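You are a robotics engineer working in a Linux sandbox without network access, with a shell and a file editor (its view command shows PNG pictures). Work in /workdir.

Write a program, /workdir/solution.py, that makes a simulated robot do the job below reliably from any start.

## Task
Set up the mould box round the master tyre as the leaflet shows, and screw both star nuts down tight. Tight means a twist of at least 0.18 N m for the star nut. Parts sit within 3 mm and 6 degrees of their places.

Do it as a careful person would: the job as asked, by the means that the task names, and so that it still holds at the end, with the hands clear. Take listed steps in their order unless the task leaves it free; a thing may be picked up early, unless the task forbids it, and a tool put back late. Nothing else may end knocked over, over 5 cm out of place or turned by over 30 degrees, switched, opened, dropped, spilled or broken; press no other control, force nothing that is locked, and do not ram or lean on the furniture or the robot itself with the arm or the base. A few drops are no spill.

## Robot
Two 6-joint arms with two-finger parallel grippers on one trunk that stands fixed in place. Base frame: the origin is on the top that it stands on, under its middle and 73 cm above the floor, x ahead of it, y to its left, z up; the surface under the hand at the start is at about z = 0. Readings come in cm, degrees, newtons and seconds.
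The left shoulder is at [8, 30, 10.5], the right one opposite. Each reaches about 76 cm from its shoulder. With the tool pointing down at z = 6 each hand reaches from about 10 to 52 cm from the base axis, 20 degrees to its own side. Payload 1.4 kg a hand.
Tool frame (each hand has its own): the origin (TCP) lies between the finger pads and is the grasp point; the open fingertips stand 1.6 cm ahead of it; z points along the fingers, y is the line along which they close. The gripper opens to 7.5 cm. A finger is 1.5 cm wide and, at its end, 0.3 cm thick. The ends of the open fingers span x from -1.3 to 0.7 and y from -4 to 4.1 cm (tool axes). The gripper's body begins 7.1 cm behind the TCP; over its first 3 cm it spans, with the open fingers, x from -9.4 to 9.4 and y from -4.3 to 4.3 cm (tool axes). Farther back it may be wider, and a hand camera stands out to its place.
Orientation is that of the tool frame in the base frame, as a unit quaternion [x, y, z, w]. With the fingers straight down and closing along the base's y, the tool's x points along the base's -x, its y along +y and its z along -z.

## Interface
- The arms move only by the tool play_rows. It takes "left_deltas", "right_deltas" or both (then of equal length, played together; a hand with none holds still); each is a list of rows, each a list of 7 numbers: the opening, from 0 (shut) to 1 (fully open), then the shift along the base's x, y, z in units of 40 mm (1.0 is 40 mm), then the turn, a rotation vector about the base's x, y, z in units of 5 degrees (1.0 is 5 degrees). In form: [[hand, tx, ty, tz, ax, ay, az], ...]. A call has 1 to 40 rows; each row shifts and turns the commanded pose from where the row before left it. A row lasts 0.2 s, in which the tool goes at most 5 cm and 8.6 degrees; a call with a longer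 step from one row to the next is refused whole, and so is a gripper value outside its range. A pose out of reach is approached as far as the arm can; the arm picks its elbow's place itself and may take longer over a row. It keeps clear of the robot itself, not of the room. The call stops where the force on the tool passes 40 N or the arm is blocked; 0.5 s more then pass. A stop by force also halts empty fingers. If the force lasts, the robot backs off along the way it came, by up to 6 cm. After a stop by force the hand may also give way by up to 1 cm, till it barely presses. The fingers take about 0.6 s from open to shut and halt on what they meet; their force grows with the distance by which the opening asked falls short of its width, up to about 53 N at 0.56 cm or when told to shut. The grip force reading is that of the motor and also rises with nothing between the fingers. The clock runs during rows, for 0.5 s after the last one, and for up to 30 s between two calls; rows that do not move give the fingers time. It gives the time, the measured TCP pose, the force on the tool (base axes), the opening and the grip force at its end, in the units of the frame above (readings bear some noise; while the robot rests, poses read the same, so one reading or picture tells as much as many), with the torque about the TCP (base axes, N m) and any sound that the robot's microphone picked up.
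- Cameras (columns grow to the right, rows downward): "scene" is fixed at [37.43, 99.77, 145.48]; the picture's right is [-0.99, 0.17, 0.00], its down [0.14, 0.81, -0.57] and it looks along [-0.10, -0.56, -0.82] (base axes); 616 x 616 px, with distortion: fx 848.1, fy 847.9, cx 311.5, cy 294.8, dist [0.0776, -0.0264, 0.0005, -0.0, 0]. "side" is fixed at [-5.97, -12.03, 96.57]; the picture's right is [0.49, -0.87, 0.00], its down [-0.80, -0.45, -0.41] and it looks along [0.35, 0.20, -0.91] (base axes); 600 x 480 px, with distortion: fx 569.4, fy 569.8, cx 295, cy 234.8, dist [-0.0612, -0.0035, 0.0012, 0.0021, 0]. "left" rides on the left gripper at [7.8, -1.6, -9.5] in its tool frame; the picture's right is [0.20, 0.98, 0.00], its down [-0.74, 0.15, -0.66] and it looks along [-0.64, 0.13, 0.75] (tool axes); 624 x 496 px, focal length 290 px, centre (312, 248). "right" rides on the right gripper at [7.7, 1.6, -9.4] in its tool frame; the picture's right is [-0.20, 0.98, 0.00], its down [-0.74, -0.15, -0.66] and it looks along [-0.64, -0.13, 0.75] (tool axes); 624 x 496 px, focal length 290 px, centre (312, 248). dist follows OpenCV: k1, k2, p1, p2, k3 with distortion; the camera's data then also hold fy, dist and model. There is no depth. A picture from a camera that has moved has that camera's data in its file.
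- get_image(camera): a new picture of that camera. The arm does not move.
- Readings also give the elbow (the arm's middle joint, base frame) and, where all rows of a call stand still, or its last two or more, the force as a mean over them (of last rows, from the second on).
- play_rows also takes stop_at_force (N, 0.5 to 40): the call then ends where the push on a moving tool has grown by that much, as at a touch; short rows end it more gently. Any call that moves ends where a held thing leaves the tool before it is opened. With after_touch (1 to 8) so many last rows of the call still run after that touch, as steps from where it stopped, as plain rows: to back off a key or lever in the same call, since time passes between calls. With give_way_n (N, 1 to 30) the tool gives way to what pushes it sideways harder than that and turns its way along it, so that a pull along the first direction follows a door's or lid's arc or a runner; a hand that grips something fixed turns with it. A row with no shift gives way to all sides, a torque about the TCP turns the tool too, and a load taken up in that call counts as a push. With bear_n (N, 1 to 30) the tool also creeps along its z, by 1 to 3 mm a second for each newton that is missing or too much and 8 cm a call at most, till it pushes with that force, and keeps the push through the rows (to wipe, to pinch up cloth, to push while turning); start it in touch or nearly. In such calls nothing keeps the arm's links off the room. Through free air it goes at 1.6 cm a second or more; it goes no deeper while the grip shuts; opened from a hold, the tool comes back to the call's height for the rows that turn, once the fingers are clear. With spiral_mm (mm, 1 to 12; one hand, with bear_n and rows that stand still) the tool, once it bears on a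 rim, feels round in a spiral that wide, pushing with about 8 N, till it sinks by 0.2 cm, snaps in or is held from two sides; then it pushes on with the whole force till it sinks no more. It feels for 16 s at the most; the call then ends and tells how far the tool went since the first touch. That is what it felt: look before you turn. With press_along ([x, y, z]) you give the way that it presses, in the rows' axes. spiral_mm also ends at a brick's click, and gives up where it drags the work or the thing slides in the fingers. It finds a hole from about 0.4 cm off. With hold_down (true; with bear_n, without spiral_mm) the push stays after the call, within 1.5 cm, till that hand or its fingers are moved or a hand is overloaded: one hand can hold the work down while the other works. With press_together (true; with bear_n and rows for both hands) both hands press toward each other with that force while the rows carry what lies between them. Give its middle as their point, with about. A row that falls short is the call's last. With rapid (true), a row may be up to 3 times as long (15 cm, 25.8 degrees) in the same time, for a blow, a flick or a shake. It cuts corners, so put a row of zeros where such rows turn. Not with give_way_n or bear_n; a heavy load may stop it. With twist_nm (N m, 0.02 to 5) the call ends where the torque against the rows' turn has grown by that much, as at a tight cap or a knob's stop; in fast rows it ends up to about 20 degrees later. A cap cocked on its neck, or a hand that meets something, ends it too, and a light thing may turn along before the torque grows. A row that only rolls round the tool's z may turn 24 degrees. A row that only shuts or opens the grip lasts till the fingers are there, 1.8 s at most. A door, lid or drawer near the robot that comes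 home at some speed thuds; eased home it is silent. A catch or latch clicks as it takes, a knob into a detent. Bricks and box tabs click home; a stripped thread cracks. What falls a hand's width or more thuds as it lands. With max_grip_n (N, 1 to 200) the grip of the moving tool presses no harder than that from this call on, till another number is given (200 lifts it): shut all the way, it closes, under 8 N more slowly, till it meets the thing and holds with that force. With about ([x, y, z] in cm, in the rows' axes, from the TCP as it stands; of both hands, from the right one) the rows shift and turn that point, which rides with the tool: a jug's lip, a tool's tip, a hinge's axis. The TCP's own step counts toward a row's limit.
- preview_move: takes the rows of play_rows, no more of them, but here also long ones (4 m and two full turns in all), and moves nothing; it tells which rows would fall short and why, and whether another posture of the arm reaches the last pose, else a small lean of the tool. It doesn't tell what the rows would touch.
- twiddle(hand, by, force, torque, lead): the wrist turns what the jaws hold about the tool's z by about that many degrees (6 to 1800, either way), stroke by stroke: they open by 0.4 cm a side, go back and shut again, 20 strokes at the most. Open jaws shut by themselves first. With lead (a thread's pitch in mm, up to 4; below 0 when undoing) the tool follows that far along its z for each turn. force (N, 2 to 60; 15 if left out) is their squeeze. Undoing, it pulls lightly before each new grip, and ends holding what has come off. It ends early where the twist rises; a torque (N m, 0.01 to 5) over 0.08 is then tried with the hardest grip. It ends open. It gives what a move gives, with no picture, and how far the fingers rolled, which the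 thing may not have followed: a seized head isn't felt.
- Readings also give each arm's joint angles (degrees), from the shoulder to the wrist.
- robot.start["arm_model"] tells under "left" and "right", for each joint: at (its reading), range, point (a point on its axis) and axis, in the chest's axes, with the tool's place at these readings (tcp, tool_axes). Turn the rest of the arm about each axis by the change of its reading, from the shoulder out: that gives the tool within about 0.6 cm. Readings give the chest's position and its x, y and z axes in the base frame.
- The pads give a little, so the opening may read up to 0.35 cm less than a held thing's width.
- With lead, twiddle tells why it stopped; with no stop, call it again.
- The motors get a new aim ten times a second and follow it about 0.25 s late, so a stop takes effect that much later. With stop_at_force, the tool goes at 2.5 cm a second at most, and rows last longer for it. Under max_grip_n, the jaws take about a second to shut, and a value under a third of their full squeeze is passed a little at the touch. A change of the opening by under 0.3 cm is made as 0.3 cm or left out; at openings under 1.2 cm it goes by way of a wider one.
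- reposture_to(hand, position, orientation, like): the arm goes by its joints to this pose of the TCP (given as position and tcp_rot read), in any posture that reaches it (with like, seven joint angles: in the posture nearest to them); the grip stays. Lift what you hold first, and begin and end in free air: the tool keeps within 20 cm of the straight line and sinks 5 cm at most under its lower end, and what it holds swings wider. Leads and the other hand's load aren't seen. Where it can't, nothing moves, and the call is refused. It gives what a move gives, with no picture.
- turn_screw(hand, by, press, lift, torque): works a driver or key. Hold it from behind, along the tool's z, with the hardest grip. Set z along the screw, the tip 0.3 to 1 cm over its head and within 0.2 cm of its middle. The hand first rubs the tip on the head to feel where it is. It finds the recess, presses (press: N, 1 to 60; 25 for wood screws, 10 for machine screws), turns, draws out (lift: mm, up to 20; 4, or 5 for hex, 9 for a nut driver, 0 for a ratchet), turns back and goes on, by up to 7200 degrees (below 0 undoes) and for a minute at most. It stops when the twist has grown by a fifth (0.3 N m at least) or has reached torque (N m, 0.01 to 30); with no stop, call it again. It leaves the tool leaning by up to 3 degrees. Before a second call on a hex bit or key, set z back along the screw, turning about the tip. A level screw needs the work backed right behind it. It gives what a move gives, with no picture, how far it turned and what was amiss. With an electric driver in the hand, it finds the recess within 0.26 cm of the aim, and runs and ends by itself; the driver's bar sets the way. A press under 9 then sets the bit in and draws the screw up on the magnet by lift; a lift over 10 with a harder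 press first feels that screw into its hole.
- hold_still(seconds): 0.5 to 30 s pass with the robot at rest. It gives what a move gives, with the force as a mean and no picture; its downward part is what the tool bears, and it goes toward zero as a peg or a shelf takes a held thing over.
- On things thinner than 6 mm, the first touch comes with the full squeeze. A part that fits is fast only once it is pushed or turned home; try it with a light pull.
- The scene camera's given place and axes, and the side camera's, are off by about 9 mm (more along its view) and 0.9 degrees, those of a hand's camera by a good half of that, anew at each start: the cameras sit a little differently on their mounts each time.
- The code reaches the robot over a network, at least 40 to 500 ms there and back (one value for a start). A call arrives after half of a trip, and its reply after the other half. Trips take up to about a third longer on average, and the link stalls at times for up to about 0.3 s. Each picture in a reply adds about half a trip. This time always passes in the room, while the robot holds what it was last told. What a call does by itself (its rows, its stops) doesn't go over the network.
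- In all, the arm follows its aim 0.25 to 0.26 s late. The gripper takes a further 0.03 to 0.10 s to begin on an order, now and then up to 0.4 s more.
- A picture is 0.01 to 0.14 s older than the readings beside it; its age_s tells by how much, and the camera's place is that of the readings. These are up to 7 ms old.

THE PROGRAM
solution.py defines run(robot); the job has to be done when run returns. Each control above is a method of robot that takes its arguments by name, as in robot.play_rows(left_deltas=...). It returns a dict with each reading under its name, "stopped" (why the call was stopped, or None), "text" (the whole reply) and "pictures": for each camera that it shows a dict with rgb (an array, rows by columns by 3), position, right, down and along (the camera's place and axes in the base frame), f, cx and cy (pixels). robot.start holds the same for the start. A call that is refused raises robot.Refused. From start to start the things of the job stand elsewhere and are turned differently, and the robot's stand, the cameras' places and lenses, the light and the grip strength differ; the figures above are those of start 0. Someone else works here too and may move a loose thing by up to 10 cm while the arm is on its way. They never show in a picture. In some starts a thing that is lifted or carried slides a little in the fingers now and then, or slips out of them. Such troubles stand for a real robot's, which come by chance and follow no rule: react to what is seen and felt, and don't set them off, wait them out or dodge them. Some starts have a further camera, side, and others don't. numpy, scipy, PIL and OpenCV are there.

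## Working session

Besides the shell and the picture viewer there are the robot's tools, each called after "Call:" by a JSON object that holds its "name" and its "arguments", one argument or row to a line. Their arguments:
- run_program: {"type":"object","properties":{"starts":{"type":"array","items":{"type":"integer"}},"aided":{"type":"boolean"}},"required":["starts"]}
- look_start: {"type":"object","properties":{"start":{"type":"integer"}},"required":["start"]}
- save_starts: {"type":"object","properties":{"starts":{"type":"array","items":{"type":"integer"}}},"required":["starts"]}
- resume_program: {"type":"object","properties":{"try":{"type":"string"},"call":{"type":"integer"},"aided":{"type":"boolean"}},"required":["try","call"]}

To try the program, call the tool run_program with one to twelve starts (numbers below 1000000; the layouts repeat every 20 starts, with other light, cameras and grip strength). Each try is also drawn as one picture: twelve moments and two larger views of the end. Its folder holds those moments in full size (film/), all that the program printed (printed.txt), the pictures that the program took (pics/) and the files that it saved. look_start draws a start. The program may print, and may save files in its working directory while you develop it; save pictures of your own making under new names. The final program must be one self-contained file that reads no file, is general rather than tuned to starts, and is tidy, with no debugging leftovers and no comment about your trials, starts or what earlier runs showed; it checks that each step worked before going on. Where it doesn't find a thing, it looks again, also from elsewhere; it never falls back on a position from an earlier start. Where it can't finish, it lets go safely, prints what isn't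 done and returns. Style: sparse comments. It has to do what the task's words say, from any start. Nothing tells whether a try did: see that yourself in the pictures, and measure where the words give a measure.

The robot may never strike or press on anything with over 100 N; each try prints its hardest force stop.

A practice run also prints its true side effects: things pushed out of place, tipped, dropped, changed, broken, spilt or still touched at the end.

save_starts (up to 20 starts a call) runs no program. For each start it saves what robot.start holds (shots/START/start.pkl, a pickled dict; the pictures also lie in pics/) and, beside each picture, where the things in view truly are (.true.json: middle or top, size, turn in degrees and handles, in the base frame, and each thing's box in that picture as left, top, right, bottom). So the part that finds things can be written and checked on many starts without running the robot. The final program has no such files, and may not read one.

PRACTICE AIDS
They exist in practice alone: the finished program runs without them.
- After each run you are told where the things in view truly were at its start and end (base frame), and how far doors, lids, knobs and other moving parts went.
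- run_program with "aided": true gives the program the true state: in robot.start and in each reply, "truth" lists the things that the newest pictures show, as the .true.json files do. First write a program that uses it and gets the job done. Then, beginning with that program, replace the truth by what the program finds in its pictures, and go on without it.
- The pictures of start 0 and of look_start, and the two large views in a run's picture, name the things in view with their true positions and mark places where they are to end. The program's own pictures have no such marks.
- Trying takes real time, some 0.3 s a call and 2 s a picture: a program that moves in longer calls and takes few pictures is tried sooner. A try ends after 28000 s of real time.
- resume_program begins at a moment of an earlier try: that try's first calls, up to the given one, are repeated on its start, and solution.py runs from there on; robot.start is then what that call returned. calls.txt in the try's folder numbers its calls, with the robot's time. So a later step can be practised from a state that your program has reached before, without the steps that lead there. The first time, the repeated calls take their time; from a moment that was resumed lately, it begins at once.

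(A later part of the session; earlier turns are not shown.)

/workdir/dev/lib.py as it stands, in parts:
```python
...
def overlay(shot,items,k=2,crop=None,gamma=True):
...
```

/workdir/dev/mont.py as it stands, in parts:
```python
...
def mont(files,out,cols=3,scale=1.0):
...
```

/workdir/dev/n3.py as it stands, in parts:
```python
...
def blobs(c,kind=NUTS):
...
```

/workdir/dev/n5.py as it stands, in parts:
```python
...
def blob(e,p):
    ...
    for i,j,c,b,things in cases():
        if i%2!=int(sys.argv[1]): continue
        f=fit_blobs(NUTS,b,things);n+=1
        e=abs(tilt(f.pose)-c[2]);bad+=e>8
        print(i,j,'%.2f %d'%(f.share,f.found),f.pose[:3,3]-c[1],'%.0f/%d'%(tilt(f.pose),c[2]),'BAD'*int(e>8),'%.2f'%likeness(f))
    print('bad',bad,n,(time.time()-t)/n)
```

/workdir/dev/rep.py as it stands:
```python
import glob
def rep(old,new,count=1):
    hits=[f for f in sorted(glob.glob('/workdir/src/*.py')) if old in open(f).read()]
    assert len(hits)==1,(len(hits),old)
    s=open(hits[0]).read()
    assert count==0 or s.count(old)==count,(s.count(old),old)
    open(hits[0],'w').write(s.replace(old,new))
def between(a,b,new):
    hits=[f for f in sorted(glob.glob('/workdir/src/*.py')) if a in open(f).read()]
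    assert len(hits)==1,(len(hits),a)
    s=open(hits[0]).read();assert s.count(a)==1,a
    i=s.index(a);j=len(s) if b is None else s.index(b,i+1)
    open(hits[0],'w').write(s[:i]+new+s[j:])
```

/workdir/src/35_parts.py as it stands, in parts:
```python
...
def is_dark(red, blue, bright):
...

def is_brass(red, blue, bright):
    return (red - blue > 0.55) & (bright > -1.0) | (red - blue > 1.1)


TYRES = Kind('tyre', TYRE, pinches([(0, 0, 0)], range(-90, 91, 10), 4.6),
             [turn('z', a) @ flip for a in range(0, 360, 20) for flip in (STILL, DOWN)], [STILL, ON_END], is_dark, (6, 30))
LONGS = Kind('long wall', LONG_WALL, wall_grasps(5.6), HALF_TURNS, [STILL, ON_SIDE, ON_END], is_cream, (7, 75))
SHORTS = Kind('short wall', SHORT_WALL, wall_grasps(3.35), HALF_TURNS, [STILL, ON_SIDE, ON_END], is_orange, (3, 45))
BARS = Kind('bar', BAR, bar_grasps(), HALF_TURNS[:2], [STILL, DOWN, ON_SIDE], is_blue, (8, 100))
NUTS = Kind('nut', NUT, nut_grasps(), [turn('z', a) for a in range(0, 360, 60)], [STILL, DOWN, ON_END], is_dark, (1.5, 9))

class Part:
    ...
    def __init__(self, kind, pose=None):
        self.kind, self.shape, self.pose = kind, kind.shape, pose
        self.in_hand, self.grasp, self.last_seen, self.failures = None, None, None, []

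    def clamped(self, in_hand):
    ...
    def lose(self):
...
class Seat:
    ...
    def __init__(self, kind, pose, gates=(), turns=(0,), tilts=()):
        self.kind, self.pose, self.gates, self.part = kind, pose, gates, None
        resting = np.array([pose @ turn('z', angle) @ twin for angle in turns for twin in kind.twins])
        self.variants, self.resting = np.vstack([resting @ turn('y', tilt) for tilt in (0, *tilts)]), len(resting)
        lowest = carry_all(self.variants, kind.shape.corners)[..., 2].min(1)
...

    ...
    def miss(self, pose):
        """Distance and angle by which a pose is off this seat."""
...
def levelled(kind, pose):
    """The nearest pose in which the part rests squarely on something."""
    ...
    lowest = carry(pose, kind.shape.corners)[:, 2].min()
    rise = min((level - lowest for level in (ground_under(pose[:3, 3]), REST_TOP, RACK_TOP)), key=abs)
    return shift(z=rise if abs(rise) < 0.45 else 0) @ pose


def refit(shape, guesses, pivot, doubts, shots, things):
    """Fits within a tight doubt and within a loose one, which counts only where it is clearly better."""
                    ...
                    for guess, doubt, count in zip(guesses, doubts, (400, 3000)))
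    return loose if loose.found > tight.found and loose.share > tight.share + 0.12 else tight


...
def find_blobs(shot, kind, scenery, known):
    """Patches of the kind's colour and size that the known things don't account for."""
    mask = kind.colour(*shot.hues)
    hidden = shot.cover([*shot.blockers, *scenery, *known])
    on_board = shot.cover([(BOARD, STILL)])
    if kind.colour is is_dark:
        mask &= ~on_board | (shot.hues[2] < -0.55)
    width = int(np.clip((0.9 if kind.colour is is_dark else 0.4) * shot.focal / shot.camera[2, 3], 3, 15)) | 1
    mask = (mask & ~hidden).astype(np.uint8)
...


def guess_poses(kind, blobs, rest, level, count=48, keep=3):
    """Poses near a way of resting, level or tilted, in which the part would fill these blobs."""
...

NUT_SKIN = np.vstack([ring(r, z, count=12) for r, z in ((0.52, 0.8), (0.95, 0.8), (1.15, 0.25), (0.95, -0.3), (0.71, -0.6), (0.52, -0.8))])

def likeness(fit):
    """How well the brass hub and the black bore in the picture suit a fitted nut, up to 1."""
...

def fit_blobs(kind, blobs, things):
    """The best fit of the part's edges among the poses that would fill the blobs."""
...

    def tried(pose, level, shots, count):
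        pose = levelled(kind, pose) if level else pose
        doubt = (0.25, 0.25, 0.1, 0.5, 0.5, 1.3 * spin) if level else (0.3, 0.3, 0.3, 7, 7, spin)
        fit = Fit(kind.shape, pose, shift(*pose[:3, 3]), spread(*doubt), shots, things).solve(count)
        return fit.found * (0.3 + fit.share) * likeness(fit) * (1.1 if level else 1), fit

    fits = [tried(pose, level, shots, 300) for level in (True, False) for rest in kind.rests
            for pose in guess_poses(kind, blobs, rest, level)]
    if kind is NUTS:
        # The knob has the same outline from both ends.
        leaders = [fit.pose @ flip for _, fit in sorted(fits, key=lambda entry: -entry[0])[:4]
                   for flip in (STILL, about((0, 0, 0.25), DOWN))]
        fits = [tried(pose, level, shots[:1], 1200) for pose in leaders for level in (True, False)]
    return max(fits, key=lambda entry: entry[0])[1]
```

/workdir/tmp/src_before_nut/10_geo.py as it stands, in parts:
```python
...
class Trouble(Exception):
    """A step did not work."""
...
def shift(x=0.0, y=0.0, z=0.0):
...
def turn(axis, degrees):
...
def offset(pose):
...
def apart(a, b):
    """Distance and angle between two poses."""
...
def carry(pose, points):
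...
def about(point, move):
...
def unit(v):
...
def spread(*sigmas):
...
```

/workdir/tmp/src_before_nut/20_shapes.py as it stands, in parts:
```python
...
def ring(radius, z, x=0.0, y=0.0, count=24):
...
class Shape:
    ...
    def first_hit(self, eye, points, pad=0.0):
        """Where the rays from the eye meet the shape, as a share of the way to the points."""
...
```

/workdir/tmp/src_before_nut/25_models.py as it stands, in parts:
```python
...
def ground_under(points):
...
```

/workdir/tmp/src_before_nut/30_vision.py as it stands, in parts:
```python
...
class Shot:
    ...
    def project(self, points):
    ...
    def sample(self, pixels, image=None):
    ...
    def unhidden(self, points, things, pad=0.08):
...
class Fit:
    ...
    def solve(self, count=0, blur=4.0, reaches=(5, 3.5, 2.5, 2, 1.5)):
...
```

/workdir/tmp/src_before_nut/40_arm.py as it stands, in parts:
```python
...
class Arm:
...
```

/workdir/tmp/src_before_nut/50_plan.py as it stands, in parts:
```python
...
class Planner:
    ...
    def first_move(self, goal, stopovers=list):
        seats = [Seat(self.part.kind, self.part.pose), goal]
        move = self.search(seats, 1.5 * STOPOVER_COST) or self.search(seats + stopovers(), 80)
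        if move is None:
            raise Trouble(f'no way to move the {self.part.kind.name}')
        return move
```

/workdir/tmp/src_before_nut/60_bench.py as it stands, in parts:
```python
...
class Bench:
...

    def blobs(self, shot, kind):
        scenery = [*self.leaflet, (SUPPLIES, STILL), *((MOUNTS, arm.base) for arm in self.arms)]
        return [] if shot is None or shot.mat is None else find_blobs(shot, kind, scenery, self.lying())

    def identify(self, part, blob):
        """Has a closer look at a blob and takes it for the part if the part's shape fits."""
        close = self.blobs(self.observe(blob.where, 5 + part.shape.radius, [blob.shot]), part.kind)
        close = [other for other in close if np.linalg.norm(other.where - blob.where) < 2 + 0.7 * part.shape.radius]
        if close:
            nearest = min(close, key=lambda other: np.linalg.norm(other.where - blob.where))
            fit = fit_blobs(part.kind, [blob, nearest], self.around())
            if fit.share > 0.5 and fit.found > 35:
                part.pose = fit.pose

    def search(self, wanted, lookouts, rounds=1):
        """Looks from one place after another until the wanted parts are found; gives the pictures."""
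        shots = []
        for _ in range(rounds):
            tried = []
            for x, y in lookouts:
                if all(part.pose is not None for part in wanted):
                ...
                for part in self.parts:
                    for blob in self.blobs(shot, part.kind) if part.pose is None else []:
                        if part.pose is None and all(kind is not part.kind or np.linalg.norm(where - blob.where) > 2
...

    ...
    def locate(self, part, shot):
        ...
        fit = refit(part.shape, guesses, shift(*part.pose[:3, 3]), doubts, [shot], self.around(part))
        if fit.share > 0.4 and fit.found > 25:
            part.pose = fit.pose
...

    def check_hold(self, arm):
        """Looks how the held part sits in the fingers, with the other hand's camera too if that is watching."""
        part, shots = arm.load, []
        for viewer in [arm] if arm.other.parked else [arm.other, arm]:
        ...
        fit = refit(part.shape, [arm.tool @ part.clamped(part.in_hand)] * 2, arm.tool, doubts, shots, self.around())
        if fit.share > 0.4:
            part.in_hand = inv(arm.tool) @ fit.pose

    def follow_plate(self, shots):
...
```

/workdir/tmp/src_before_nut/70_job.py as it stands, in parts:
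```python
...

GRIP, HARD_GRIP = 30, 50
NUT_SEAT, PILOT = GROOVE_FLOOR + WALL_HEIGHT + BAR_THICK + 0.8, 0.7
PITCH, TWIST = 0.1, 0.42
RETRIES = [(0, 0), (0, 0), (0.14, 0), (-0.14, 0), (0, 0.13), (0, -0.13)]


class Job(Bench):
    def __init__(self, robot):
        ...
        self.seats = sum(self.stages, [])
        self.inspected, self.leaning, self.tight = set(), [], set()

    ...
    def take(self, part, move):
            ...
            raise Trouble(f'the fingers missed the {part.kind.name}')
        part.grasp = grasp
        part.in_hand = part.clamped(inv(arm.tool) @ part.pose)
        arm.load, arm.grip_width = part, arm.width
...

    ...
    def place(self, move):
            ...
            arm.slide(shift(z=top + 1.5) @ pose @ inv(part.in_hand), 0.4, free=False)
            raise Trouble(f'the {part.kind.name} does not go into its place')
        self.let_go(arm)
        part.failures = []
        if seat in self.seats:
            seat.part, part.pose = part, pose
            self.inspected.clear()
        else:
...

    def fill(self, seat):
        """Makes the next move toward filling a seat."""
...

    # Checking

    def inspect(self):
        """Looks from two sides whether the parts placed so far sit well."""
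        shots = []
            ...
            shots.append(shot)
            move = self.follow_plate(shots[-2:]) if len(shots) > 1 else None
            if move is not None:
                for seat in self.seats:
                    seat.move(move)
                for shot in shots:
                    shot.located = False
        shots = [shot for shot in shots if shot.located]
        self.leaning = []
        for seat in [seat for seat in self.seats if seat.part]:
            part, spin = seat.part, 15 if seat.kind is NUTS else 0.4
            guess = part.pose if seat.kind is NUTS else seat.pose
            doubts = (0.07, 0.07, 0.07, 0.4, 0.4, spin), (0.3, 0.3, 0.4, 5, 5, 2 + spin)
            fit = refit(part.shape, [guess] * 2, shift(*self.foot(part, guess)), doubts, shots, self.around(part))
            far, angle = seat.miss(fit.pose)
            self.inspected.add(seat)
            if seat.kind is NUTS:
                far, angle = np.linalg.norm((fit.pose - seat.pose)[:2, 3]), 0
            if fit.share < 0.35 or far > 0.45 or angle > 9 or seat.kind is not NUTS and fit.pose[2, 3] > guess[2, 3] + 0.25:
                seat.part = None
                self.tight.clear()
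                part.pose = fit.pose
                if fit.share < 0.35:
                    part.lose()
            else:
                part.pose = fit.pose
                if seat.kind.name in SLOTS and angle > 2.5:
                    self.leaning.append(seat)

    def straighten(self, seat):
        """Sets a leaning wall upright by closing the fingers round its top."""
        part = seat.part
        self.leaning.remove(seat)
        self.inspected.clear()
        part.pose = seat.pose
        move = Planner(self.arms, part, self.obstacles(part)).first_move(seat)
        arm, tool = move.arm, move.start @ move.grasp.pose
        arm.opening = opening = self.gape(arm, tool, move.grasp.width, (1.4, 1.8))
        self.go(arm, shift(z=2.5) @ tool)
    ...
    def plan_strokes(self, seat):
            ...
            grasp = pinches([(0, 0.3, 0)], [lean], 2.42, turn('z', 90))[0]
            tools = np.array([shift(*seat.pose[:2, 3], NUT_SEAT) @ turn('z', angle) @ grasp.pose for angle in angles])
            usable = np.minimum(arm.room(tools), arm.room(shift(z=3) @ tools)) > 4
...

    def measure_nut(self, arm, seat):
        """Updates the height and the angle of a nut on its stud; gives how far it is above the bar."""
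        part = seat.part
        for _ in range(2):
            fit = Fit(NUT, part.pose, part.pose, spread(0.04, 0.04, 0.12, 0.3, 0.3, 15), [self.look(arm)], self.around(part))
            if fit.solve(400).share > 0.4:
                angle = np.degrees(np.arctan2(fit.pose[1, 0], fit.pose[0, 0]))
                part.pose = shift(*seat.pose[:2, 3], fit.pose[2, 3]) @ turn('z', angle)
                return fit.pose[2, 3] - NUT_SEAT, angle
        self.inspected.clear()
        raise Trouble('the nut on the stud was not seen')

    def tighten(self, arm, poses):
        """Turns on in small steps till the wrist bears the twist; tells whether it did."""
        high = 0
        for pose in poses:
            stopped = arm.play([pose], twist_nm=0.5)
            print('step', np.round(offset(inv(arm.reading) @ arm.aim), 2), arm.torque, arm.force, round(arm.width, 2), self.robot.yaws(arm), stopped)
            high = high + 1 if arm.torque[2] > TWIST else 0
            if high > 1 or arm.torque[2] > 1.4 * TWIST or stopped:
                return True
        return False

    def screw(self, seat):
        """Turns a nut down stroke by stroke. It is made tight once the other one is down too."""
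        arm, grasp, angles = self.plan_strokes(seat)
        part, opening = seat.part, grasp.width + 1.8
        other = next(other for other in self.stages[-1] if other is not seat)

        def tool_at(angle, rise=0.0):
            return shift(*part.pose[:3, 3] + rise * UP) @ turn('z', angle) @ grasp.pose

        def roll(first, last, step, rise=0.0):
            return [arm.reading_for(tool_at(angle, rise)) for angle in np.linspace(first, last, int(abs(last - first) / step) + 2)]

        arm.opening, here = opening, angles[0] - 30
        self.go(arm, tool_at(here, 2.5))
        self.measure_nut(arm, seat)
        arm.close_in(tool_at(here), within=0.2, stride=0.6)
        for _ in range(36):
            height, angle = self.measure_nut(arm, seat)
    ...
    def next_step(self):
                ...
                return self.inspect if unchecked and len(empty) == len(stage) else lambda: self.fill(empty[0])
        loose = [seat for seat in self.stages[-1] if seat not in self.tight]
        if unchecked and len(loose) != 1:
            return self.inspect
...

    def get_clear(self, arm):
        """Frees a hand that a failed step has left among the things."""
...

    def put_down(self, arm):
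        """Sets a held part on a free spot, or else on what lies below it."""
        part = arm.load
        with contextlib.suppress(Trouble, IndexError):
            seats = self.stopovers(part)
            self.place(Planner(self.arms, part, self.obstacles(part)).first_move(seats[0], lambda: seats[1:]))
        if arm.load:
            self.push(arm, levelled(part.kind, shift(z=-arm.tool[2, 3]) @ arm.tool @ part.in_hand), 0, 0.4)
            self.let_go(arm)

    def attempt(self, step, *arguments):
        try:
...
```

```bash
cd /workdir/dev; cat > /tmp/e.py <<'EOF'
from rep import *
between('def is_brass','TYRES = ','''def is_brass(red, blue, bright):
    return (red - blue > 0.95) & (red < 0.7)


def is_nut(*hues):
    return is_dark(*hues) | (cv2.dilate(is_brass(*hues).astype(np.uint8), np.ones((3, 3), np.uint8)) > 0)


''')
rep("[STILL, DOWN, ON_END], is_dark, (1.5, 9))","[STILL, DOWN, ON_END], is_nut, (1.5, 10))")
rep("""    mask = kind.colour(*shot.hues)
""","""    mask, dark = kind.colour(*shot.hues), kind in (TYRES, NUTS)
""")
rep("    if kind.colour is is_dark:\n","    if dark:\n")
rep("(0.9 if kind.colour is is_dark else 0.4)","(0.9 if dark else 0.4)")
rep("""    rise = min((level - lowest for level in (ground_under(pose[:3, 3]), REST_TOP, RACK_TOP)), key=abs)
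""","""    rises = [level - lowest for level in (REST_TOP, RACK_TOP)
             if gap([(kind.shape, shift(z=level - lowest - 0.3) @ pose)], [(BOARD, STILL)], 0.3) < 0.2]
    rise = min([ground_under(pose[:3, 3]) - lowest, *rises], key=abs)
""")
between('NUT_SKIN = ','def fit_blobs','''NUT_SKIN = np.vstack([ring(r, z, count=12) for r, z in ((0.52, 0.8), (0.95, 0.8), (1.15, 0.25), (0.71, -0.6), (0.52, -0.8))])


def credit(fit):
    """The share of the outline that was found. For a nut, the brass hub and the black bore count too."""
    if fit.shape is not NUT:
        return fit.share
    suits = []
    for shot in fit.shots:
        eye = carry(inv(fit.pose), shot.camera[:3, 3])
        points = carry(fit.pose, np.r_[NUT_SKIN, ring(0.12, 0.8, count=12)])
        colours = np.array([shot.sample(shot.project(points)[None], hue)[0] for hue in shot.hues])
        clear = shot.unhidden(points, [*fit.things, *shot.blockers])
        seen = clear[:-12] & (NUT.first_hit(eye, NUT_SKIN) > 0.99)
        wrong = (seen & (is_brass(*colours[:, :-12]) != (NUT_SKIN[:, 2] < 0))).sum() / (seen.sum() + 1)
        bore = np.clip(0.5 + 0.5 * (colours[2, :12].mean() - colours[2, -12:].mean()), 0.5, 1)
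        suits.append(np.exp(-3 * wrong) * (bore if unit(eye)[2] > 0.25 and clear[-12:].all() else 0.9))
    return fit.share + 0.9 * (np.mean(suits) - 0.85)


''')
rep("fit.found * (0.3 + fit.share) * likeness(fit) * (1.1 if level else 1), fit","fit.found * (0.3 + credit(fit)) * (1.1 if level else 1), fit")
EOF
PYTHONPATH=. python /tmp/e.py; sed -i "s/likeness(f)/credit(f),f.pose[:3,2] if 20<c[2]<160 else ''/; s/'%.2f'%credit(f),/'%.2f'%credit(f),/" n5.py; grep -n credit n5.py
export OMP_NUM_THREADS=1; (python n5.py 0 > ../tmp/o0.txt & python n5.py 1 > ../tmp/o1.txt; wait); paste ../tmp/o0.txt ../tmp/o1.txt | cut -c1-150
```

```text
26:        print(i,j,'%.2f %d'%(f.share,f.found),f.pose[:3,3]-c[1],'%.0f/%d'%(tilt(f.pose),c[2]),'BAD'*int(e>8),'%.2f'%credit(f),f.pose[:3,2] if 20<c[2]<160 else '')
0 0 0.83 87 [ 0.07  0.01 -0.05] 0/0  0.97 	1 0 0.66 89 [ 0.1  -0.02 -0.12] 1/0  0.79 
0 1 0.83 89 [ 0.06 -0.   -0.04] 0/0  0.97 	1 1 0.83 94 [ 0.02 -0.01 -0.03] 0/0  0.96 
0 2 0.85 85 [ 0.07 -0.01 -0.05] 0/0  0.98 	1 2 0.33 58 [ 0.07 -0.01 -0.02] 0/0  0.46 
0 3 0.88 88 [ 0.05 -0.   -0.02] 0/0  1.01 	1 3 0.42 57 [ 0.06 -0.02 -0.01] 0/0  0.56 
2 0 0.87 96 [ 0.03  0.02 -0.03] 0/0  1.00 	3 0 0.46 64 [ 0.01 -0.06  0.01] 15/16  0.60 
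2 1 0.92 99 [ 0.02 -0.2  -0.02] 0/0  1.05 	3 1 0.84 98 [ 0.29 -0.23  0.05] 16/16  0.70 
2 2 0.87 98 [ 0.01  0.   -0.03] 0/0  1.00 	3 2 0.91 94 [ 0.1  -0.11 -0.14] 15/16  1.05 
2 3 0.80 100 [ 0.12  0.04 -0.08] 1/0  0.94 	3 3 0.82 90 [ 0.18 -0.13 -0.14] 16/16  0.67 
4 0 0.84 81 [-0.    0.01 -0.04] 0/0  0.98 	5 0 0.90 104 [ 0.03 -0.   -0.03] 0/0  1.03 
4 1 0.89 106 [ 0.05 -0.   -0.04] 0/0  1.02 	5 1 0.90 99 [ 0.05  0.03 -0.04] 0/0  1.04 
4 2 0.89 98 [ 0.03  0.   -0.03] 0/0  1.03 	5 2 0.86 96 [ 0.    0.04 -0.05] 0/0  0.99 
4 3 0.88 96 [ 0.04 -0.2  -0.02] 0/0  1.01 	5 3 0.87 101 [ 0.    0.01 -0.02] 0/0  1.01 
6 0 0.84 119 [ 0.05  0.04 -0.  ] 180/180  0.70 	7 0 0.76 86 [ 0.02  0.02 -0.01] 0/0  0.89 
6 1 0.81 114 [-0.01  0.03  0.  ] 180/180  0.86 	7 1 0.91 99 [ 0.03  0.   -0.  ] 0/0  1.04 
6 2 0.81 104 [ 0.11  0.02 -0.03] 180/180  0.86 	7 2 0.96 103 [ 0.02 -0.01 -0.01] 0/0  1.10 
6 3 0.73 114 [ 0.02 -0.02  0.  ] 180/180  0.68 	7 3 0.90 94 [ 0.05 -0.01 -0.02] 0/0  1.04 
8 0 0.60 75 [ 0.04 -0.   -0.01] 0/0  0.74 	9 0 0.91 94 [ 0.3  -0.06 -0.14] 16/16  0.75 
8 1 0.91 95 [ 0.04 -0.01  0.02] 0/0  1.04 	9 1 0.43 62 [0.01 0.   0.06] 16/16  0.57 
8 2 0.96 100 [-0.02 -0.03 -0.16] 1/0  1.09 	9 2 0.82 95 [ 0.09 -0.07 -0.2 ] 17/16  0.96 
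8 3 0.87 94 [ 0.06 -0.01 -0.04] 0/0  1.00 	9 3 0.82 90 [ 0.03 -0.04 -0.1 ] 17/16  0.95 
10 0 0.80 102 [ 0.04 -0.02  0.01] 90/90  0.85 [-0.1 -1.   0. ]	11 0 0.83 93 [-0.02 -0.07  0.  ] 0/0  0.96 
10 1 0.93 101 [ 0.16 -0.33  0.03] 90/90  0.52 [-0.08 -1.    0.  ]	11 1 0.91 100 [-0.15 -0.28  0.04] 0/0  1.04 
10 2 0.93 118 [-0.11 -0.26  0.03] 90/90  0.54 [-0.09 -1.    0.  ]	11 2 0.83 94 [-0.02 -0.05  0.04] 0/0  0.96 
10 3 0.81 98 [ 0.1   0.01 -0.01] 90/90  0.86 [-0.08 -1.   -0.  ]	11 3 0.57 72 [-0.02 -0.06  0.01] 0/0  0.71 
12 0 0.94 87 [ 0.07  0.   -0.03] 0/0  1.08 	13 0 0.40 45 [-1.15 -0.04  1.08] 0/0  0.54 
12 1 0.92 81 [ 0.03  0.01 -0.01] 0/0  1.05 	13 1 0.91 100 [ 0.02 -0.02 -0.01] 0/0  1.05 
12 2 0.89 78 [ 0.08 -0.   -0.03] 0/0  1.03 	13 2 0.51 72 [ 0.04 -0.01  0.  ] 0/0  0.64 
12 3 0.92 79 [0.01 0.01 0.02] 0/0  1.05 	13 3 0.37 74 [ 0.02 -0.   -0.01] 0/0  0.51 
14 0 0.92 96 [0.01 0.02 0.01] 0/0  1.05 	15 0 0.91 94 [ 0.04 -0.04 -0.06] 17/16  1.04 
14 1 0.95 106 [0.01 0.03 0.01] 0/0  1.08 	15 1 0.86 97 [ 0.05 -0.07 -0.03] 16/16  0.94 
14 2 0.92 101 [ 0.04  0.   -0.  ] 0/0  1.05 	15 2 0.64 80 [-0.   -0.06  0.04] 17/16  0.78 
14 3 0.86 93 [0.02 0.02 0.02] 0/0  0.99 	15 3 0.59 76 [ 0.01 -0.09  0.03] 16/16  0.73 
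16 0 0.83 119 [0.04 0.04 0.01] 180/180  0.87 	17 0 0.83 100 [ 0.02  0.02 -0.02] 0/0  0.96 
16 1 0.81 109 [-0.02 -0.02 -0.02] 180/180  0.85 	17 1 0.95 99 [ 0.03  0.01 -0.02] 0/0  1.08 
16 2 0.87 105 [ 0.1  -0.   -0.02] 180/180  0.92 	17 2 0.93 102 [ 0.02 -0.01 -0.03] 0/0  1.07 
16 3 0.89 123 [0.03 0.04 0.  ] 178/180  0.75 	17 3 0.92 92 [ 0.05 -0.02 -0.02] 0/0  1.05 
18 0 0.77 98 [ 0.07  0.02 -0.01] 90/90  0.74 [-0.08 -1.   -0.  ]	19 0 0.89 98 [ 0.01 -0.05  0.02] 0/0  1.03 
18 1 0.92 72 [ 0.09 -0.02  0.02] 90/90  0.78 [-0.08 -1.   -0.  ]	19 1 0.66 81 [-0.   -0.05  0.  ] 0/0  0.80 
18 2 0.88 110 [ 0.08 -0.34 -0.  ] 90/90  0.92 [-0.08 -1.    0.  ]	19 2 0.59 78 [-0.04 -0.06  0.03] 0/0  0.73 
18 3 0.91 118 [ 0.07 -0.02 -0.02] 90/90  0.69 [-0.09 -1.    0.  ]	19 3 0.95 104 [ 0.01 -0.06 -0.01] 0/0  1.08 
bad 0 40 2.387020397186279	bad 0 40 2.3828179001808167
```

```bash
cd /workdir/dev; cat > /tmp/e.py <<'EOF'
from rep import *
between('def is_brass','TYRES = ','''def is_knob(red, blue, bright):
    brass = ((red - blue > 0.95) & (red < 0.7)).astype(np.uint8)
    return is_dark(red, blue, bright) | (cv2.dilate(brass, np.ones((3, 3), np.uint8)) > 0)


''')
rep("is_nut, (1.5, 10)","is_knob, (1.5, 10)")
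between("        colours = np.array([shot.sample","        suits.append",'''        red, blue, bright = (shot.sample(shot.project(points)[None], hue)[0] for hue in shot.hues)
        clear = shot.unhidden(points, [*fit.things, *shot.blockers])
        seen = clear[:-12] & (NUT.first_hit(eye, NUT_SKIN) > 0.99)
        wrong = (seen & ((red - blue > 0.6)[:-12] != (NUT_SKIN[:, 2] < 0))).sum() / (seen.sum() + 1)
        bore = np.clip(0.5 + 0.5 * (bright[:12].mean() - bright[-12:].mean()), 0.5, 1)
''')
EOF
PYTHONPATH=. python /tmp/e.py; cat > n10.py <<'EOF'
from n3 import *
for c in C:
    try: b,things=blobs(c)
    except ValueError: print(c[:3],'noblob');continue
    f=fit_blobs(NUTS,b,things);t=np.degrees(np.arccos(np.clip(f.pose[2,2],-1,1)))
    fl=copy.copy(f);fl.pose=f.pose@about((0,0,.25),DOWN)
    print(c[0],'%.2f %.2f (%.2f)'%(f.share,credit(f),credit(fl)),f.pose[:3,3]-c[3],'%.0f/%d'%(t,c[4]),'BAD'*int(abs(t-c[4])>8))
EOF
sed -i 's/if i%2!=int(sys.argv\[1\]): continue/if i not in (6,10,16,18): continue/' n5.py
export OMP_NUM_THREADS=1; (python n10.py > ../tmp/o0.txt & python n5.py 1 > ../tmp/o1.txt; wait); paste ../tmp/o0.txt ../tmp/o1.txt | cut -c1-150
```

```text
021_start0 0.92 1.06 (0.22) [ 0.02  0.01 -0.02] 0/0 	6 0 0.84 119 [ 0.05  0.04 -0.  ] 180/180  0.89 
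021_start0 0.93 1.07 (0.23) [-0.    0.01 -0.01] 3/0 	6 1 0.81 114 [-0.01  0.03  0.  ] 180/180  0.86 
022_start0 0.85 0.99 (0.16) [0.   0.01 0.01] 0/0 	6 2 0.81 104 [ 0.11  0.02 -0.03] 180/180  0.86 
022_start0 0.67 0.80 (-0.03) [ 0.02  0.01 -0.03] 0/0 	6 3 0.73 114 [ 0.02 -0.02  0.  ] 180/180  0.78 
023_start1 0.96 1.10 (0.26) [0.02 0.03 0.03] 0/0 	10 0 0.80 102 [ 0.04 -0.02  0.01] 90/90  0.93 [-0.1 -1.   0. ]
023_start1 0.94 1.07 (0.24) [ 0.02  0.01 -0.02] 0/0 	10 1 0.93 101 [ 0.16 -0.33  0.03] 90/90  0.87 [-0.08 -1.    0.  ]
023_start2 0.91 1.04 (0.21) [ 0.03  0.01 -0.02] 0/0 	10 2 0.93 118 [-0.11 -0.26  0.03] 90/90  0.97 [-0.09 -1.    0.  ]
023_start2 0.89 1.03 (0.20) [ 0.02  0.   -0.  ] 0/0 	10 3 0.81 98 [ 0.1   0.01 -0.01] 90/90  0.94 [-0.08 -1.   -0.  ]
023_start4 0.91 1.04 (0.21) [ 0.02  0.   -0.01] 0/0 	16 0 0.83 119 [0.04 0.04 0.01] 180/180  0.87 
023_start4 0.82 0.96 (0.12) [ 0.    0.01 -0.02] 0/0 	16 1 0.81 109 [-0.02 -0.02 -0.02] 180/180  0.85 
024_start22 0.91 1.04 (0.21) [ 0.02  0.   -0.02] 0/0 	16 2 0.87 105 [ 0.1  -0.   -0.02] 180/180  0.92 
024_start22 0.96 1.10 (0.27) [ 0.02  0.   -0.01] 0/0 	16 3 0.89 123 [0.03 0.04 0.  ] 178/180  0.93 
024_start24 0.92 1.06 (0.22) [ 0.03  0.01 -0.02] 0/0 	18 0 0.77 98 [ 0.07  0.02 -0.01] 90/90  0.90 [-0.08 -1.   -0.  ]
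024_start24 0.57 0.71 (-0.12) [-0.01  0.02  0.01] 0/0 	18 1 0.92 72 [ 0.09 -0.02  0.02] 90/90  0.84 [-0.08 -1.   -0.  ]
024_start44 0.91 1.04 (0.21) [ 0.03  0.   -0.02] 0/0 	18 2 0.88 110 [ 0.08 -0.34 -0.  ] 90/90  0.92 [-0.08 -1.    0.  ]
024_start44 0.75 0.89 (0.06) [ 0.09  0.01 -0.19] 2/0 	18 3 0.91 118 [ 0.07 -0.02 -0.02] 90/90  0.96 [-0.09 -1.    0.  ]
024_start9 0.93 1.07 (0.24) [0.   0.01 0.02] 0/0 	bad 0 16 2.4701258093118668
024_start9 0.95 1.09 (0.26) [0.02 0.03 0.03] 0/0 	
025_start10 0.93 1.06 (0.26) [ 0.08 -0.01 -0.01] 0/0 	
025_start10 0.86 0.99 (0.16) [ 0.06 -0.   -0.02] 0/0 	
025_start11 0.85 0.99 (0.16) [ 0.07  0.01 -0.04] 0/0 	
025_start11 0.70 0.83 (0.01) [ 0.04 -0.02 -0.03] 0/0 	
025_start12 0.93 1.06 (0.23) [ 0.01 -0.01  0.04] 0/0 	
025_start12 0.63 0.77 (-0.07) [ 0.02 -0.01 -0.01] 0/0 	
025_start13 0.92 1.05 (0.22) [ 0.01  0.   -0.03] 0/0 	
025_start13 0.90 1.04 (0.21) [ 0.02 -0.01 -0.04] 0/0 	
025_start5 0.91 1.04 (0.21) [ 0.    0.02 -0.  ] 0/0 	
025_start5 0.90 1.04 (0.20) [ 0.32 -0.18  0.15] 0/0 	
025_start6 0.91 1.04 (0.22) [-0.03 -0.04  0.01] 0/0 	
025_start6 0.92 0.79 (0.30) [ 0.21 -0.15  0.09] 90/90 	
025_start7 0.90 1.04 (0.23) [ 0.06  0.04 -0.06] 0/0 	
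025_start7 0.86 1.00 (0.17) [ 0.04  0.01 -0.03] 0/0 	
025_start7 0.61 0.74 (-0.09) [ 0.02  0.04 -0.05] 0/0 	
025_start8 0.77 0.91 (0.09) [ 0.01  0.02 -0.02] 0/0 	
025_start8 0.51 0.65 (-0.19) [3.56 0.46 0.49] 2/0 	
025_start8 0.78 0.91 (0.07) [ 0.02  0.   -0.03] 0/0 	
```

```bash
cd /workdir/dev; cat > n11.py <<'EOF'
from n3 import *
c=[c for c in C if c[0]=='025_start8'][1]
b,things=blobs(c);f=fit_blobs(NUTS,b,things);print(c[:5],f.pose[:3,3],[x.where for x in b])
mont([overlay(x.shot,[(NUT,f.pose)],3,(f.pose[:3,3],90)) for x in b],'/workdir/tmp/m.png',2,1)
EOF
python n11.py; grep -E "nut" ../runs/025_start8/log.txt | head -8 | cut -c1-170
```

```text
('025_start8', 7, 11, array([ -4.5, -12.4,   1.7]), 0) [ -0.94 -11.94   2.19] [array([  0.67, -10.99,   1.6 ]), array([ -0.82, -11.38,   1.6 ])]
  28   58s  fit_blobs: nut #7,10 sh0.87 n195 (-11.19 -1.29 1.69) yaw16 tilt0.1 TRUE (-11.20 -1.30 1.70) yaw105 tilt0 
  30   64s  fit_blobs: nut #7,11 sh0.45 n89 (-0.91 -12.26 2.65) yaw102 tilt0.0 TRUE (-4.50 -12.40 1.70) yaw10 tilt0 
  30   64s  identify: REJECT nut #7 (0.66 -10.97 1.60) [7.0s]
  42   89s  fit_blobs: nut #15,16 sh0.78 n172 (-5.78 -12.60 1.68) yaw-142 tilt0.0 TRUE (-5.80 -12.60 1.70) yaw9 tilt0 
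```

View /workdir/tmp/m.png

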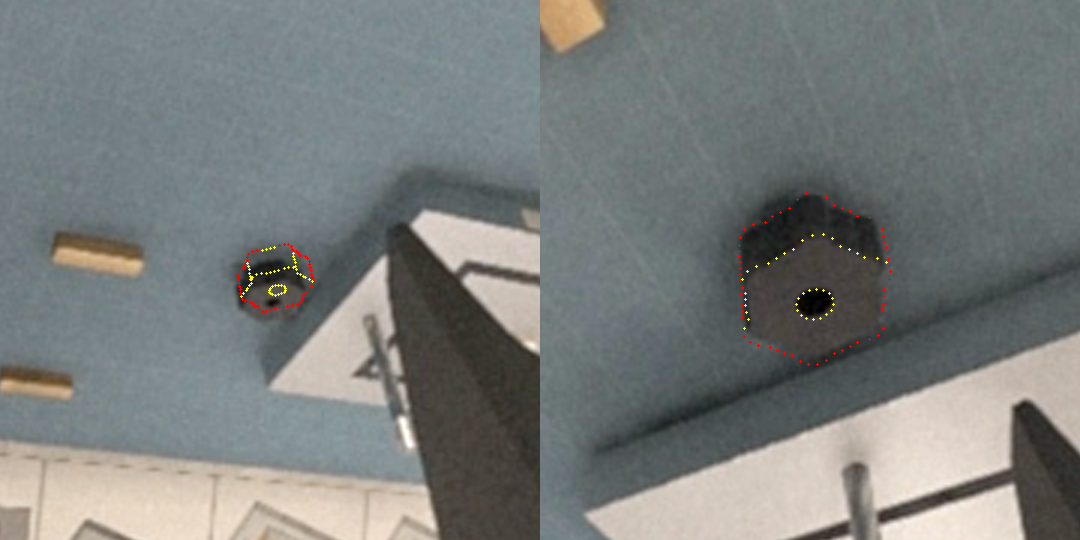

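```bash
cd /workdir/dev; cat > /tmp/e.py <<'EOF'
from rep import *
between('    def tried(pose, level, shots, count):',None,'''    def tried(pose, level, shots, count):
        doubt = (0.25, 0.25, 0.1, 0.5, 0.5, 1.3 * spin) if level else (0.3, 0.3, 0.3, 7, 7, spin)
        fit = Fit(kind.shape, pose, shift(*pose[:3, 3]), spread(*doubt), shots, things).solve(count)
        return fit.found * (0.3 + credit(fit)) * (1.1 if level else 1), fit

    def grounded(pose):
        ray, points = pose[:3, 3] - shots[0].camera[:3, 3], carry(pose, kind.shape.corners)
        return shift(*ray / ray[2] * (ground_under(pose[:3, 3]) - points[:, 2].min())) @ pose

    fits = [tried(levelled(kind, pose) if level else pose, level, shots, 300)
            for level in (True, False) for rest in kind.rests for pose in guess_poses(kind, blobs, rest, level)]
    if kind is NUTS:
        # The knob has the same outline from both ends.
        leaders = [fit.pose @ flip for _, fit in sorted(fits, key=lambda entry: -entry[0])[:4]
                   for flip in (STILL, about((0, 0, 0.25), DOWN))]
        fits = [tried(grounded(levelled(kind, pose)) if level else pose, level, shots[:1], 1200)
                for pose in leaders for level in (True, False)]
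    return max(fits, key=lambda entry: entry[0])[1]
''')
rep("fit.found > tight.found and loose.share" if 0 else "loose.found > tight.found and loose.share > tight.share + 0.12","loose.found > tight.found and credit(loose) > credit(tight) + 0.12")
between('    def identify','    def search(self, wanted','''    def identify(self, part, blob):
        """Has closer looks at a blob and takes it for the part if the part's shape fits."""
        shots, best = [blob.shot], 0.0
        for doubt in (-1, -1, 0.3):
            shot = self.observe(blob.where, 5 + part.shape.radius, shots) if doubt < best < 0.72 else None
            shots += [shot] if shot else []
            close = [other for other in self.blobs(shot, part.kind, part)
                     if np.linalg.norm(other.where - blob.where) < 2 + 0.7 * part.shape.radius]
            if close:
                nearest = min(close, key=lambda other: np.linalg.norm(other.where - blob.where))
                fit = fit_blobs(part.kind, [blob, nearest], self.around(part))
                if fit.found > 35 and credit(fit) > best:
                    best = credit(fit)
                    part.pose = fit.pose if best > 0.5 else None

''')
rep("def blobs(self, shot, kind):","def blobs(self, shot, part):")
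rep("find_blobs(shot, kind, scenery, self.lying())","find_blobs(shot, part.kind, scenery, self.lying(part))")
rep("self.blobs(shot, part.kind, part)","self.blobs(shot, part)")
rep("self.blobs(shot, part.kind) if","self.blobs(shot, part) if")
rep("        if fit.share > 0.4 and fit.found > 25:","        if credit(fit) > 0.4 and fit.found > 25:")
between('    def check_hold','        part, shots = arm.load','''    def check_hold(self, arm):
        """Looks how the held part sits in the fingers, with the other hand's camera too if that is watching."""
''')
rep("""        if fit.share > 0.4:
            part.in_hand = inv(arm.tool) @ fit.pose
""","""        part.unseen = 0 if credit(fit) > 0.4 else part.unseen + 1
        if not part.unseen:
            part.in_hand = inv(arm.tool) @ fit.pose
        if abs(arm.width - arm.grip_width) > 0.35 or part.unseen > 1 and part.kind.name not in SLOTS:
            part.doubtful = True
            raise Trouble(f'the {part.kind.name} does not sit in the fingers as it should')
""")
rep("""        self.in_hand, self.grasp, self.last_seen, self.failures = None, None, None, []
""","""        self.in_hand, self.grasp, self.taken_at, self.last_seen = None, None, None, None
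        self.failures, self.unseen, self.doubtful = [], 0, False
""")
rep("""        self.kind, self.pose, self.gates, self.part = kind, pose, gates, None
""","""        self.kind, self.pose, self.gates, self.part = kind, pose, gates, None
        self.turned, self.twist = 0.0, 0.0
""")
# job
between('GRIP, HARD_GRIP','RETRIES','''GRIP, HARD_GRIP = 30, 50
PILOT, THREAD, PITCH = 0.7, 0.6, 0.1
RUN_DOWN = 360 * THREAD / PITCH
SNUG, TIGHT = 0.25, 0.5
''')
rep("self.inspected, self.leaning, self.tight = set(), [], set()","self.inspected, self.leaning = set(), []")
rep("""        part.grasp = grasp
        part.in_hand = part.clamped""","""        part.grasp, part.taken_at, part.unseen, part.doubtful = grasp, arm.tool, 0, False
        part.in_hand = part.clamped""")
rep("""            raise Trouble(f'the {part.kind.name} does not go into its place')
""","""            part.doubtful = part.kind.name not in SLOTS
            raise Trouble(f'the {part.kind.name} does not go into its place')
""")
rep("            seat.part, part.pose = part, pose\n","            seat.part, part.pose, seat.turned, seat.twist = part, pose, 0.0, 0.0\n")
between('    def fill(self','    # Checking','''    def put_back(self, arm):
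        """Returns a held part to where it was taken, to be looked at afresh."""
        part = arm.load
        self.go(arm, shift(z=4.5) @ part.taken_at)
        self.push(arm, part.taken_at @ part.in_hand, -0.3, 0.5)
        self.let_go(arm)
        part.lose()

    def fill(self, seat):
        """Makes the next move toward filling a seat."""
        spare = [part for part in self.parts if part.kind is seat.kind and all(part is not other.part for other in self.seats)]
        part = min(spare, key=lambda part: (part.in_hand is None, part.pose is None, len(part.failures)))
        holder = next((arm for arm in self.arms if arm.load is part), None)
        if holder and part.doubtful:
            return self.put_back(holder)
        if part.pose is None:
            self.find(part)
        move = Planner(self.arms, part, self.obstacles(part)).first_move(seat, lambda: self.stopovers(part))
        if move is None:
            part.doubtful = True
            if not holder:
                part.lose()
            raise Trouble(f'no way to move the {part.kind.name}')
        return self.place(move) if holder else self.take(part, move)

''')
rep("""        move = self.search(seats, 1.5 * STOPOVER_COST) or self.search(seats + stopovers(), 80)
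        if move is None:
            raise Trouble(f'no way to move the {self.part.kind.name}')
        return move
""","""        return self.search(seats, 1.5 * STOPOVER_COST) or self.search(seats + stopovers(), 80)
""")
between("        shots = [shot for shot in shots if shot.located]\n        self.leaning","    def straighten",'''        shots = [shot for shot in shots if shot.located]
        filled = [seat for seat in self.seats if seat.part]
        self.inspected.update(filled)
        self.leaning = []
        for seat in filled:
            if filled[-1].kind not in (BARS, NUTS) or seat.kind is filled[-1].kind:
                self.judge(seat, shots)

    def judge(self, seat, shots):
        """Empties a seat whose part is not in it, and notes a wall that leans."""
        part, nut = seat.part, seat.kind is NUTS
        guess, spin = (part.pose, 15) if nut else (seat.pose, 0.4)
        doubts = (0.07, 0.07, 0.07, 0.4, 0.4, spin), (0.3, 0.3, 0.4, 5, 5, 2 + spin)
        fit = refit(part.shape, [guess] * 2, shift(*self.foot(part, guess)), doubts, shots, self.around(part))
        far, angle = (np.linalg.norm((fit.pose - seat.pose)[:2, 3]), 0) if nut else seat.miss(fit.pose)
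        high = fit.pose[2, 3] - seat.pose[2, 3]
        if credit(fit) < 0.35:
            seat.part = None
            part.lose()
        elif far > 0.45 or angle > 9 or high > (0.45 if nut else 0.25):
            seat.part, part.pose = None, fit.pose
        elif nut and seat.twist >= TIGHT and high > 0.3 - THREAD:
            seat.twist = 0.0
        elif seat.kind.name in SLOTS:
            part.pose = fit.pose
            self.leaning += [seat] * bool(angle > 2.5)

''')
rep("""        arm, tool = move.arm, move.start @ move.grasp.pose
        arm.opening = opening =""","""        if move is None:
            return
        arm, tool = move.arm, move.start @ move.grasp.pose
        arm.opening = opening =""")
rep("shift(*seat.pose[:2, 3], NUT_SEAT) @ turn('z', angle)","shift(*seat.pose[:3, 3] - THREAD * UP) @ turn('z', angle)")
between('    def measure_nut','    def get_clear','''    def measure_nut(self, arm, seat):
        """Updates the place of a nut on its stud and gives its angle."""
        part = seat.part
        for _ in range(2):
            fit = Fit(NUT, part.pose, part.pose, spread(0.15, 0.15, 0.03, 0.3, 0.3, 15), [self.look(arm)], self.around(part))
            if credit(fit.solve(600)) > 0.4:
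                angle = np.degrees(np.arctan2(fit.pose[1, 0], fit.pose[0, 0]))
                height = seat.pose[2, 3] - THREAD * min(seat.turned / RUN_DOWN, 1)
                part.pose = shift(*fit.pose[:2, 3], height) @ turn('z', angle)
                return angle
        raise Trouble('the nut on the stud was not seen')

    def tighten(self, arm, tool_at, angle, last, twist):
        """Turns on in small steps, pressing the box to the mat; tells whether the wrist came to bear the twist."""
        strained, high = 0, 0
        while angle > last:
            angle = max(last, angle - (3 if arm.torque[2] > 0.15 else 6))
            stopped = arm.play([arm.reading_for(tool_at(angle, -1.3))], twist_nm=twist + 0.25)
            high = high + 1 if arm.torque[2] > twist else 0
            if high > 1 or arm.torque[2] > twist + 0.1 or stopped:
                return arm.torque[2] > twist - 0.15
            strained += arm.torque[2] > SNUG
            if strained > 4:
                strained, before = 0, self.plate
                self.track_plate([self.look(arm)])
                if apart(before, self.plate)[1] > 4:
                    return True
        return False

    def screw(self, seat, travel, twist):
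        """Turns a nut down stroke by stroke, until it has gone that many degrees or bears the twist."""
        arm, grasp, angles = self.plan_strokes(seat)
        part, opening = seat.part, grasp.width + 1.8

        def tool_at(angle, rise=0.0):
            return shift(*part.pose[:3, 3] + rise * UP) @ turn('z', angle) @ grasp.pose

        def roll(first, last, rise=0.0):
            return [arm.reading_for(tool_at(angle, rise)) for angle in np.linspace(first, last, int(abs(last - first) / 8) + 2)]

        arm.opening, here, free = opening, angles[0] - 30, RUN_DOWN - 120
        self.inspected.clear()
        self.go(arm, tool_at(here, 2.5))
        self.measure_nut(arm, seat)
        arm.close_in(tool_at(here), within=0.2, stride=0.6)
        while seat.turned < travel and seat.twist < twist:
            first = angles[0] - (angles[0] - self.measure_nut(arm, seat)) % 60
            last = max(angles[-1], first - 200)
            slow = np.clip(first - (free - seat.turned), last, first)
            arm.follow(roll(here, first))
            arm.close_in(tool_at(first), within=0.1)
            arm.set_opening(0, max_grip_n=HARD_GRIP if slow > last else GRIP)
            if not 2.1 < arm.width < 2.8:
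                raise Trouble('the fingers missed the nut')
            if slow < first and arm.play(roll(first, slow, -0.1), twist_nm=0.3):
                free = min(free, seat.turned) if arm.torque[2] > SNUG else free
            elif slow > last and self.tighten(arm, tool_at, slow, last, twist):
                seat.twist = twist
            middle = (first + last) / 2
            here = middle + offset(inv(tool_at(middle)) @ arm.tool)[3:] @ grasp.pose[2, :3]
            seat.turned += max(first - here, 10)
            part.pose = part.pose @ turn('z', here - first)
            arm.slide(arm.tool, free=False)
            arm.set_opening(opening)
        self.withdraw(arm, opening)

    # The order of work

    def next_step(self):
        """The next thing to do, or None when there is none."""
        if not self.surveyed:
            return self.survey
        if self.leaning:
            return lambda: self.straighten(self.leaning[0])
        unchecked = any(seat.part and seat not in self.inspected for seat in self.seats)
        for stage in self.stages:
            empty = [seat for seat in stage if not seat.part]
            if empty:
                return self.inspect if unchecked and len(empty) == len(stage) else lambda: self.fill(empty[0])
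        if unchecked:
            return self.inspect
        # The nuts go down in turn, so that the bar stays level.
        one, other = self.stages[-1]
        for seat, share, twist in ((one, 0.45, SNUG), (other, 1.5, SNUG), (one, 1.5, TIGHT), (other, 1.6, TIGHT)):
            if seat.turned < share * RUN_DOWN and seat.twist < twist:
                return lambda: self.screw(seat, share * RUN_DOWN, twist)
        return None

''')
rep("""            move = self.follow_plate(shots[-2:]) if len(shots) > 1 else None
            if move is not None:
                for seat in self.seats:
                    seat.move(move)
                for shot in shots:
                    shot.located = False
""","""            if len(shots) > 1 and self.track_plate(shots[-2:]):
                for shot in shots:
                    shot.located = False
""")
rep("""    def inspect(self):
""","""    def track_plate(self, shots):
        \"\"\"Lets the seats follow the base plate; tells whether it has moved.\"\"\"
        move = self.follow_plate(shots)
        for seat in self.seats if move is not None else []:
            seat.move(move)
        return move is not None

    def inspect(self):
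""")
between('    def put_down','    def attempt','''    def put_down(self, arm):
        """Sets a held part on a free spot, or else on what lies below it."""
        part, seats = arm.load, self.stopovers(arm.load)
        move = seats and Planner(self.arms, part, self.obstacles(part)).first_move(seats[0], lambda: seats[1:])
        if move:
            self.attempt(self.place, move)
        if arm.load:
            self.push(arm, levelled(part.kind, shift(z=-arm.tool[2, 3]) @ arm.tool @ part.in_hand), 0, 0.4)
            self.let_go(arm)

''')
rep("if seat not in self.tight]\n        undone +=","if seat.twist < TIGHT]\n        undone +=")
EOF
PYTHONPATH=. python /tmp/e.py && grep -n "tight\b\|NUT_SEAT\|TWIST" ../src/*.py | head
```

```text
../src/35_parts.py:127:    """Fits within a tight doubt and within a loose one, which counts only where it is clearly better."""
../src/35_parts.py:128:    tight, loose = (Fit(shape, guess, pivot, spread(*doubt), shots, things).solve(count)
../src/35_parts.py:130:    return loose if loose.found > tight.found and credit(loose) > credit(tight) + 0.12 else tight
../src/70_job.py:374:        undone += ['a nut is not tight' for seat in self.stages[-1] if seat.twist < TIGHT]
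../src/70_job.py:376:        print('Not done: ' + '; '.join(undone) if undone else 'The box is built and both nuts are tight.')
```

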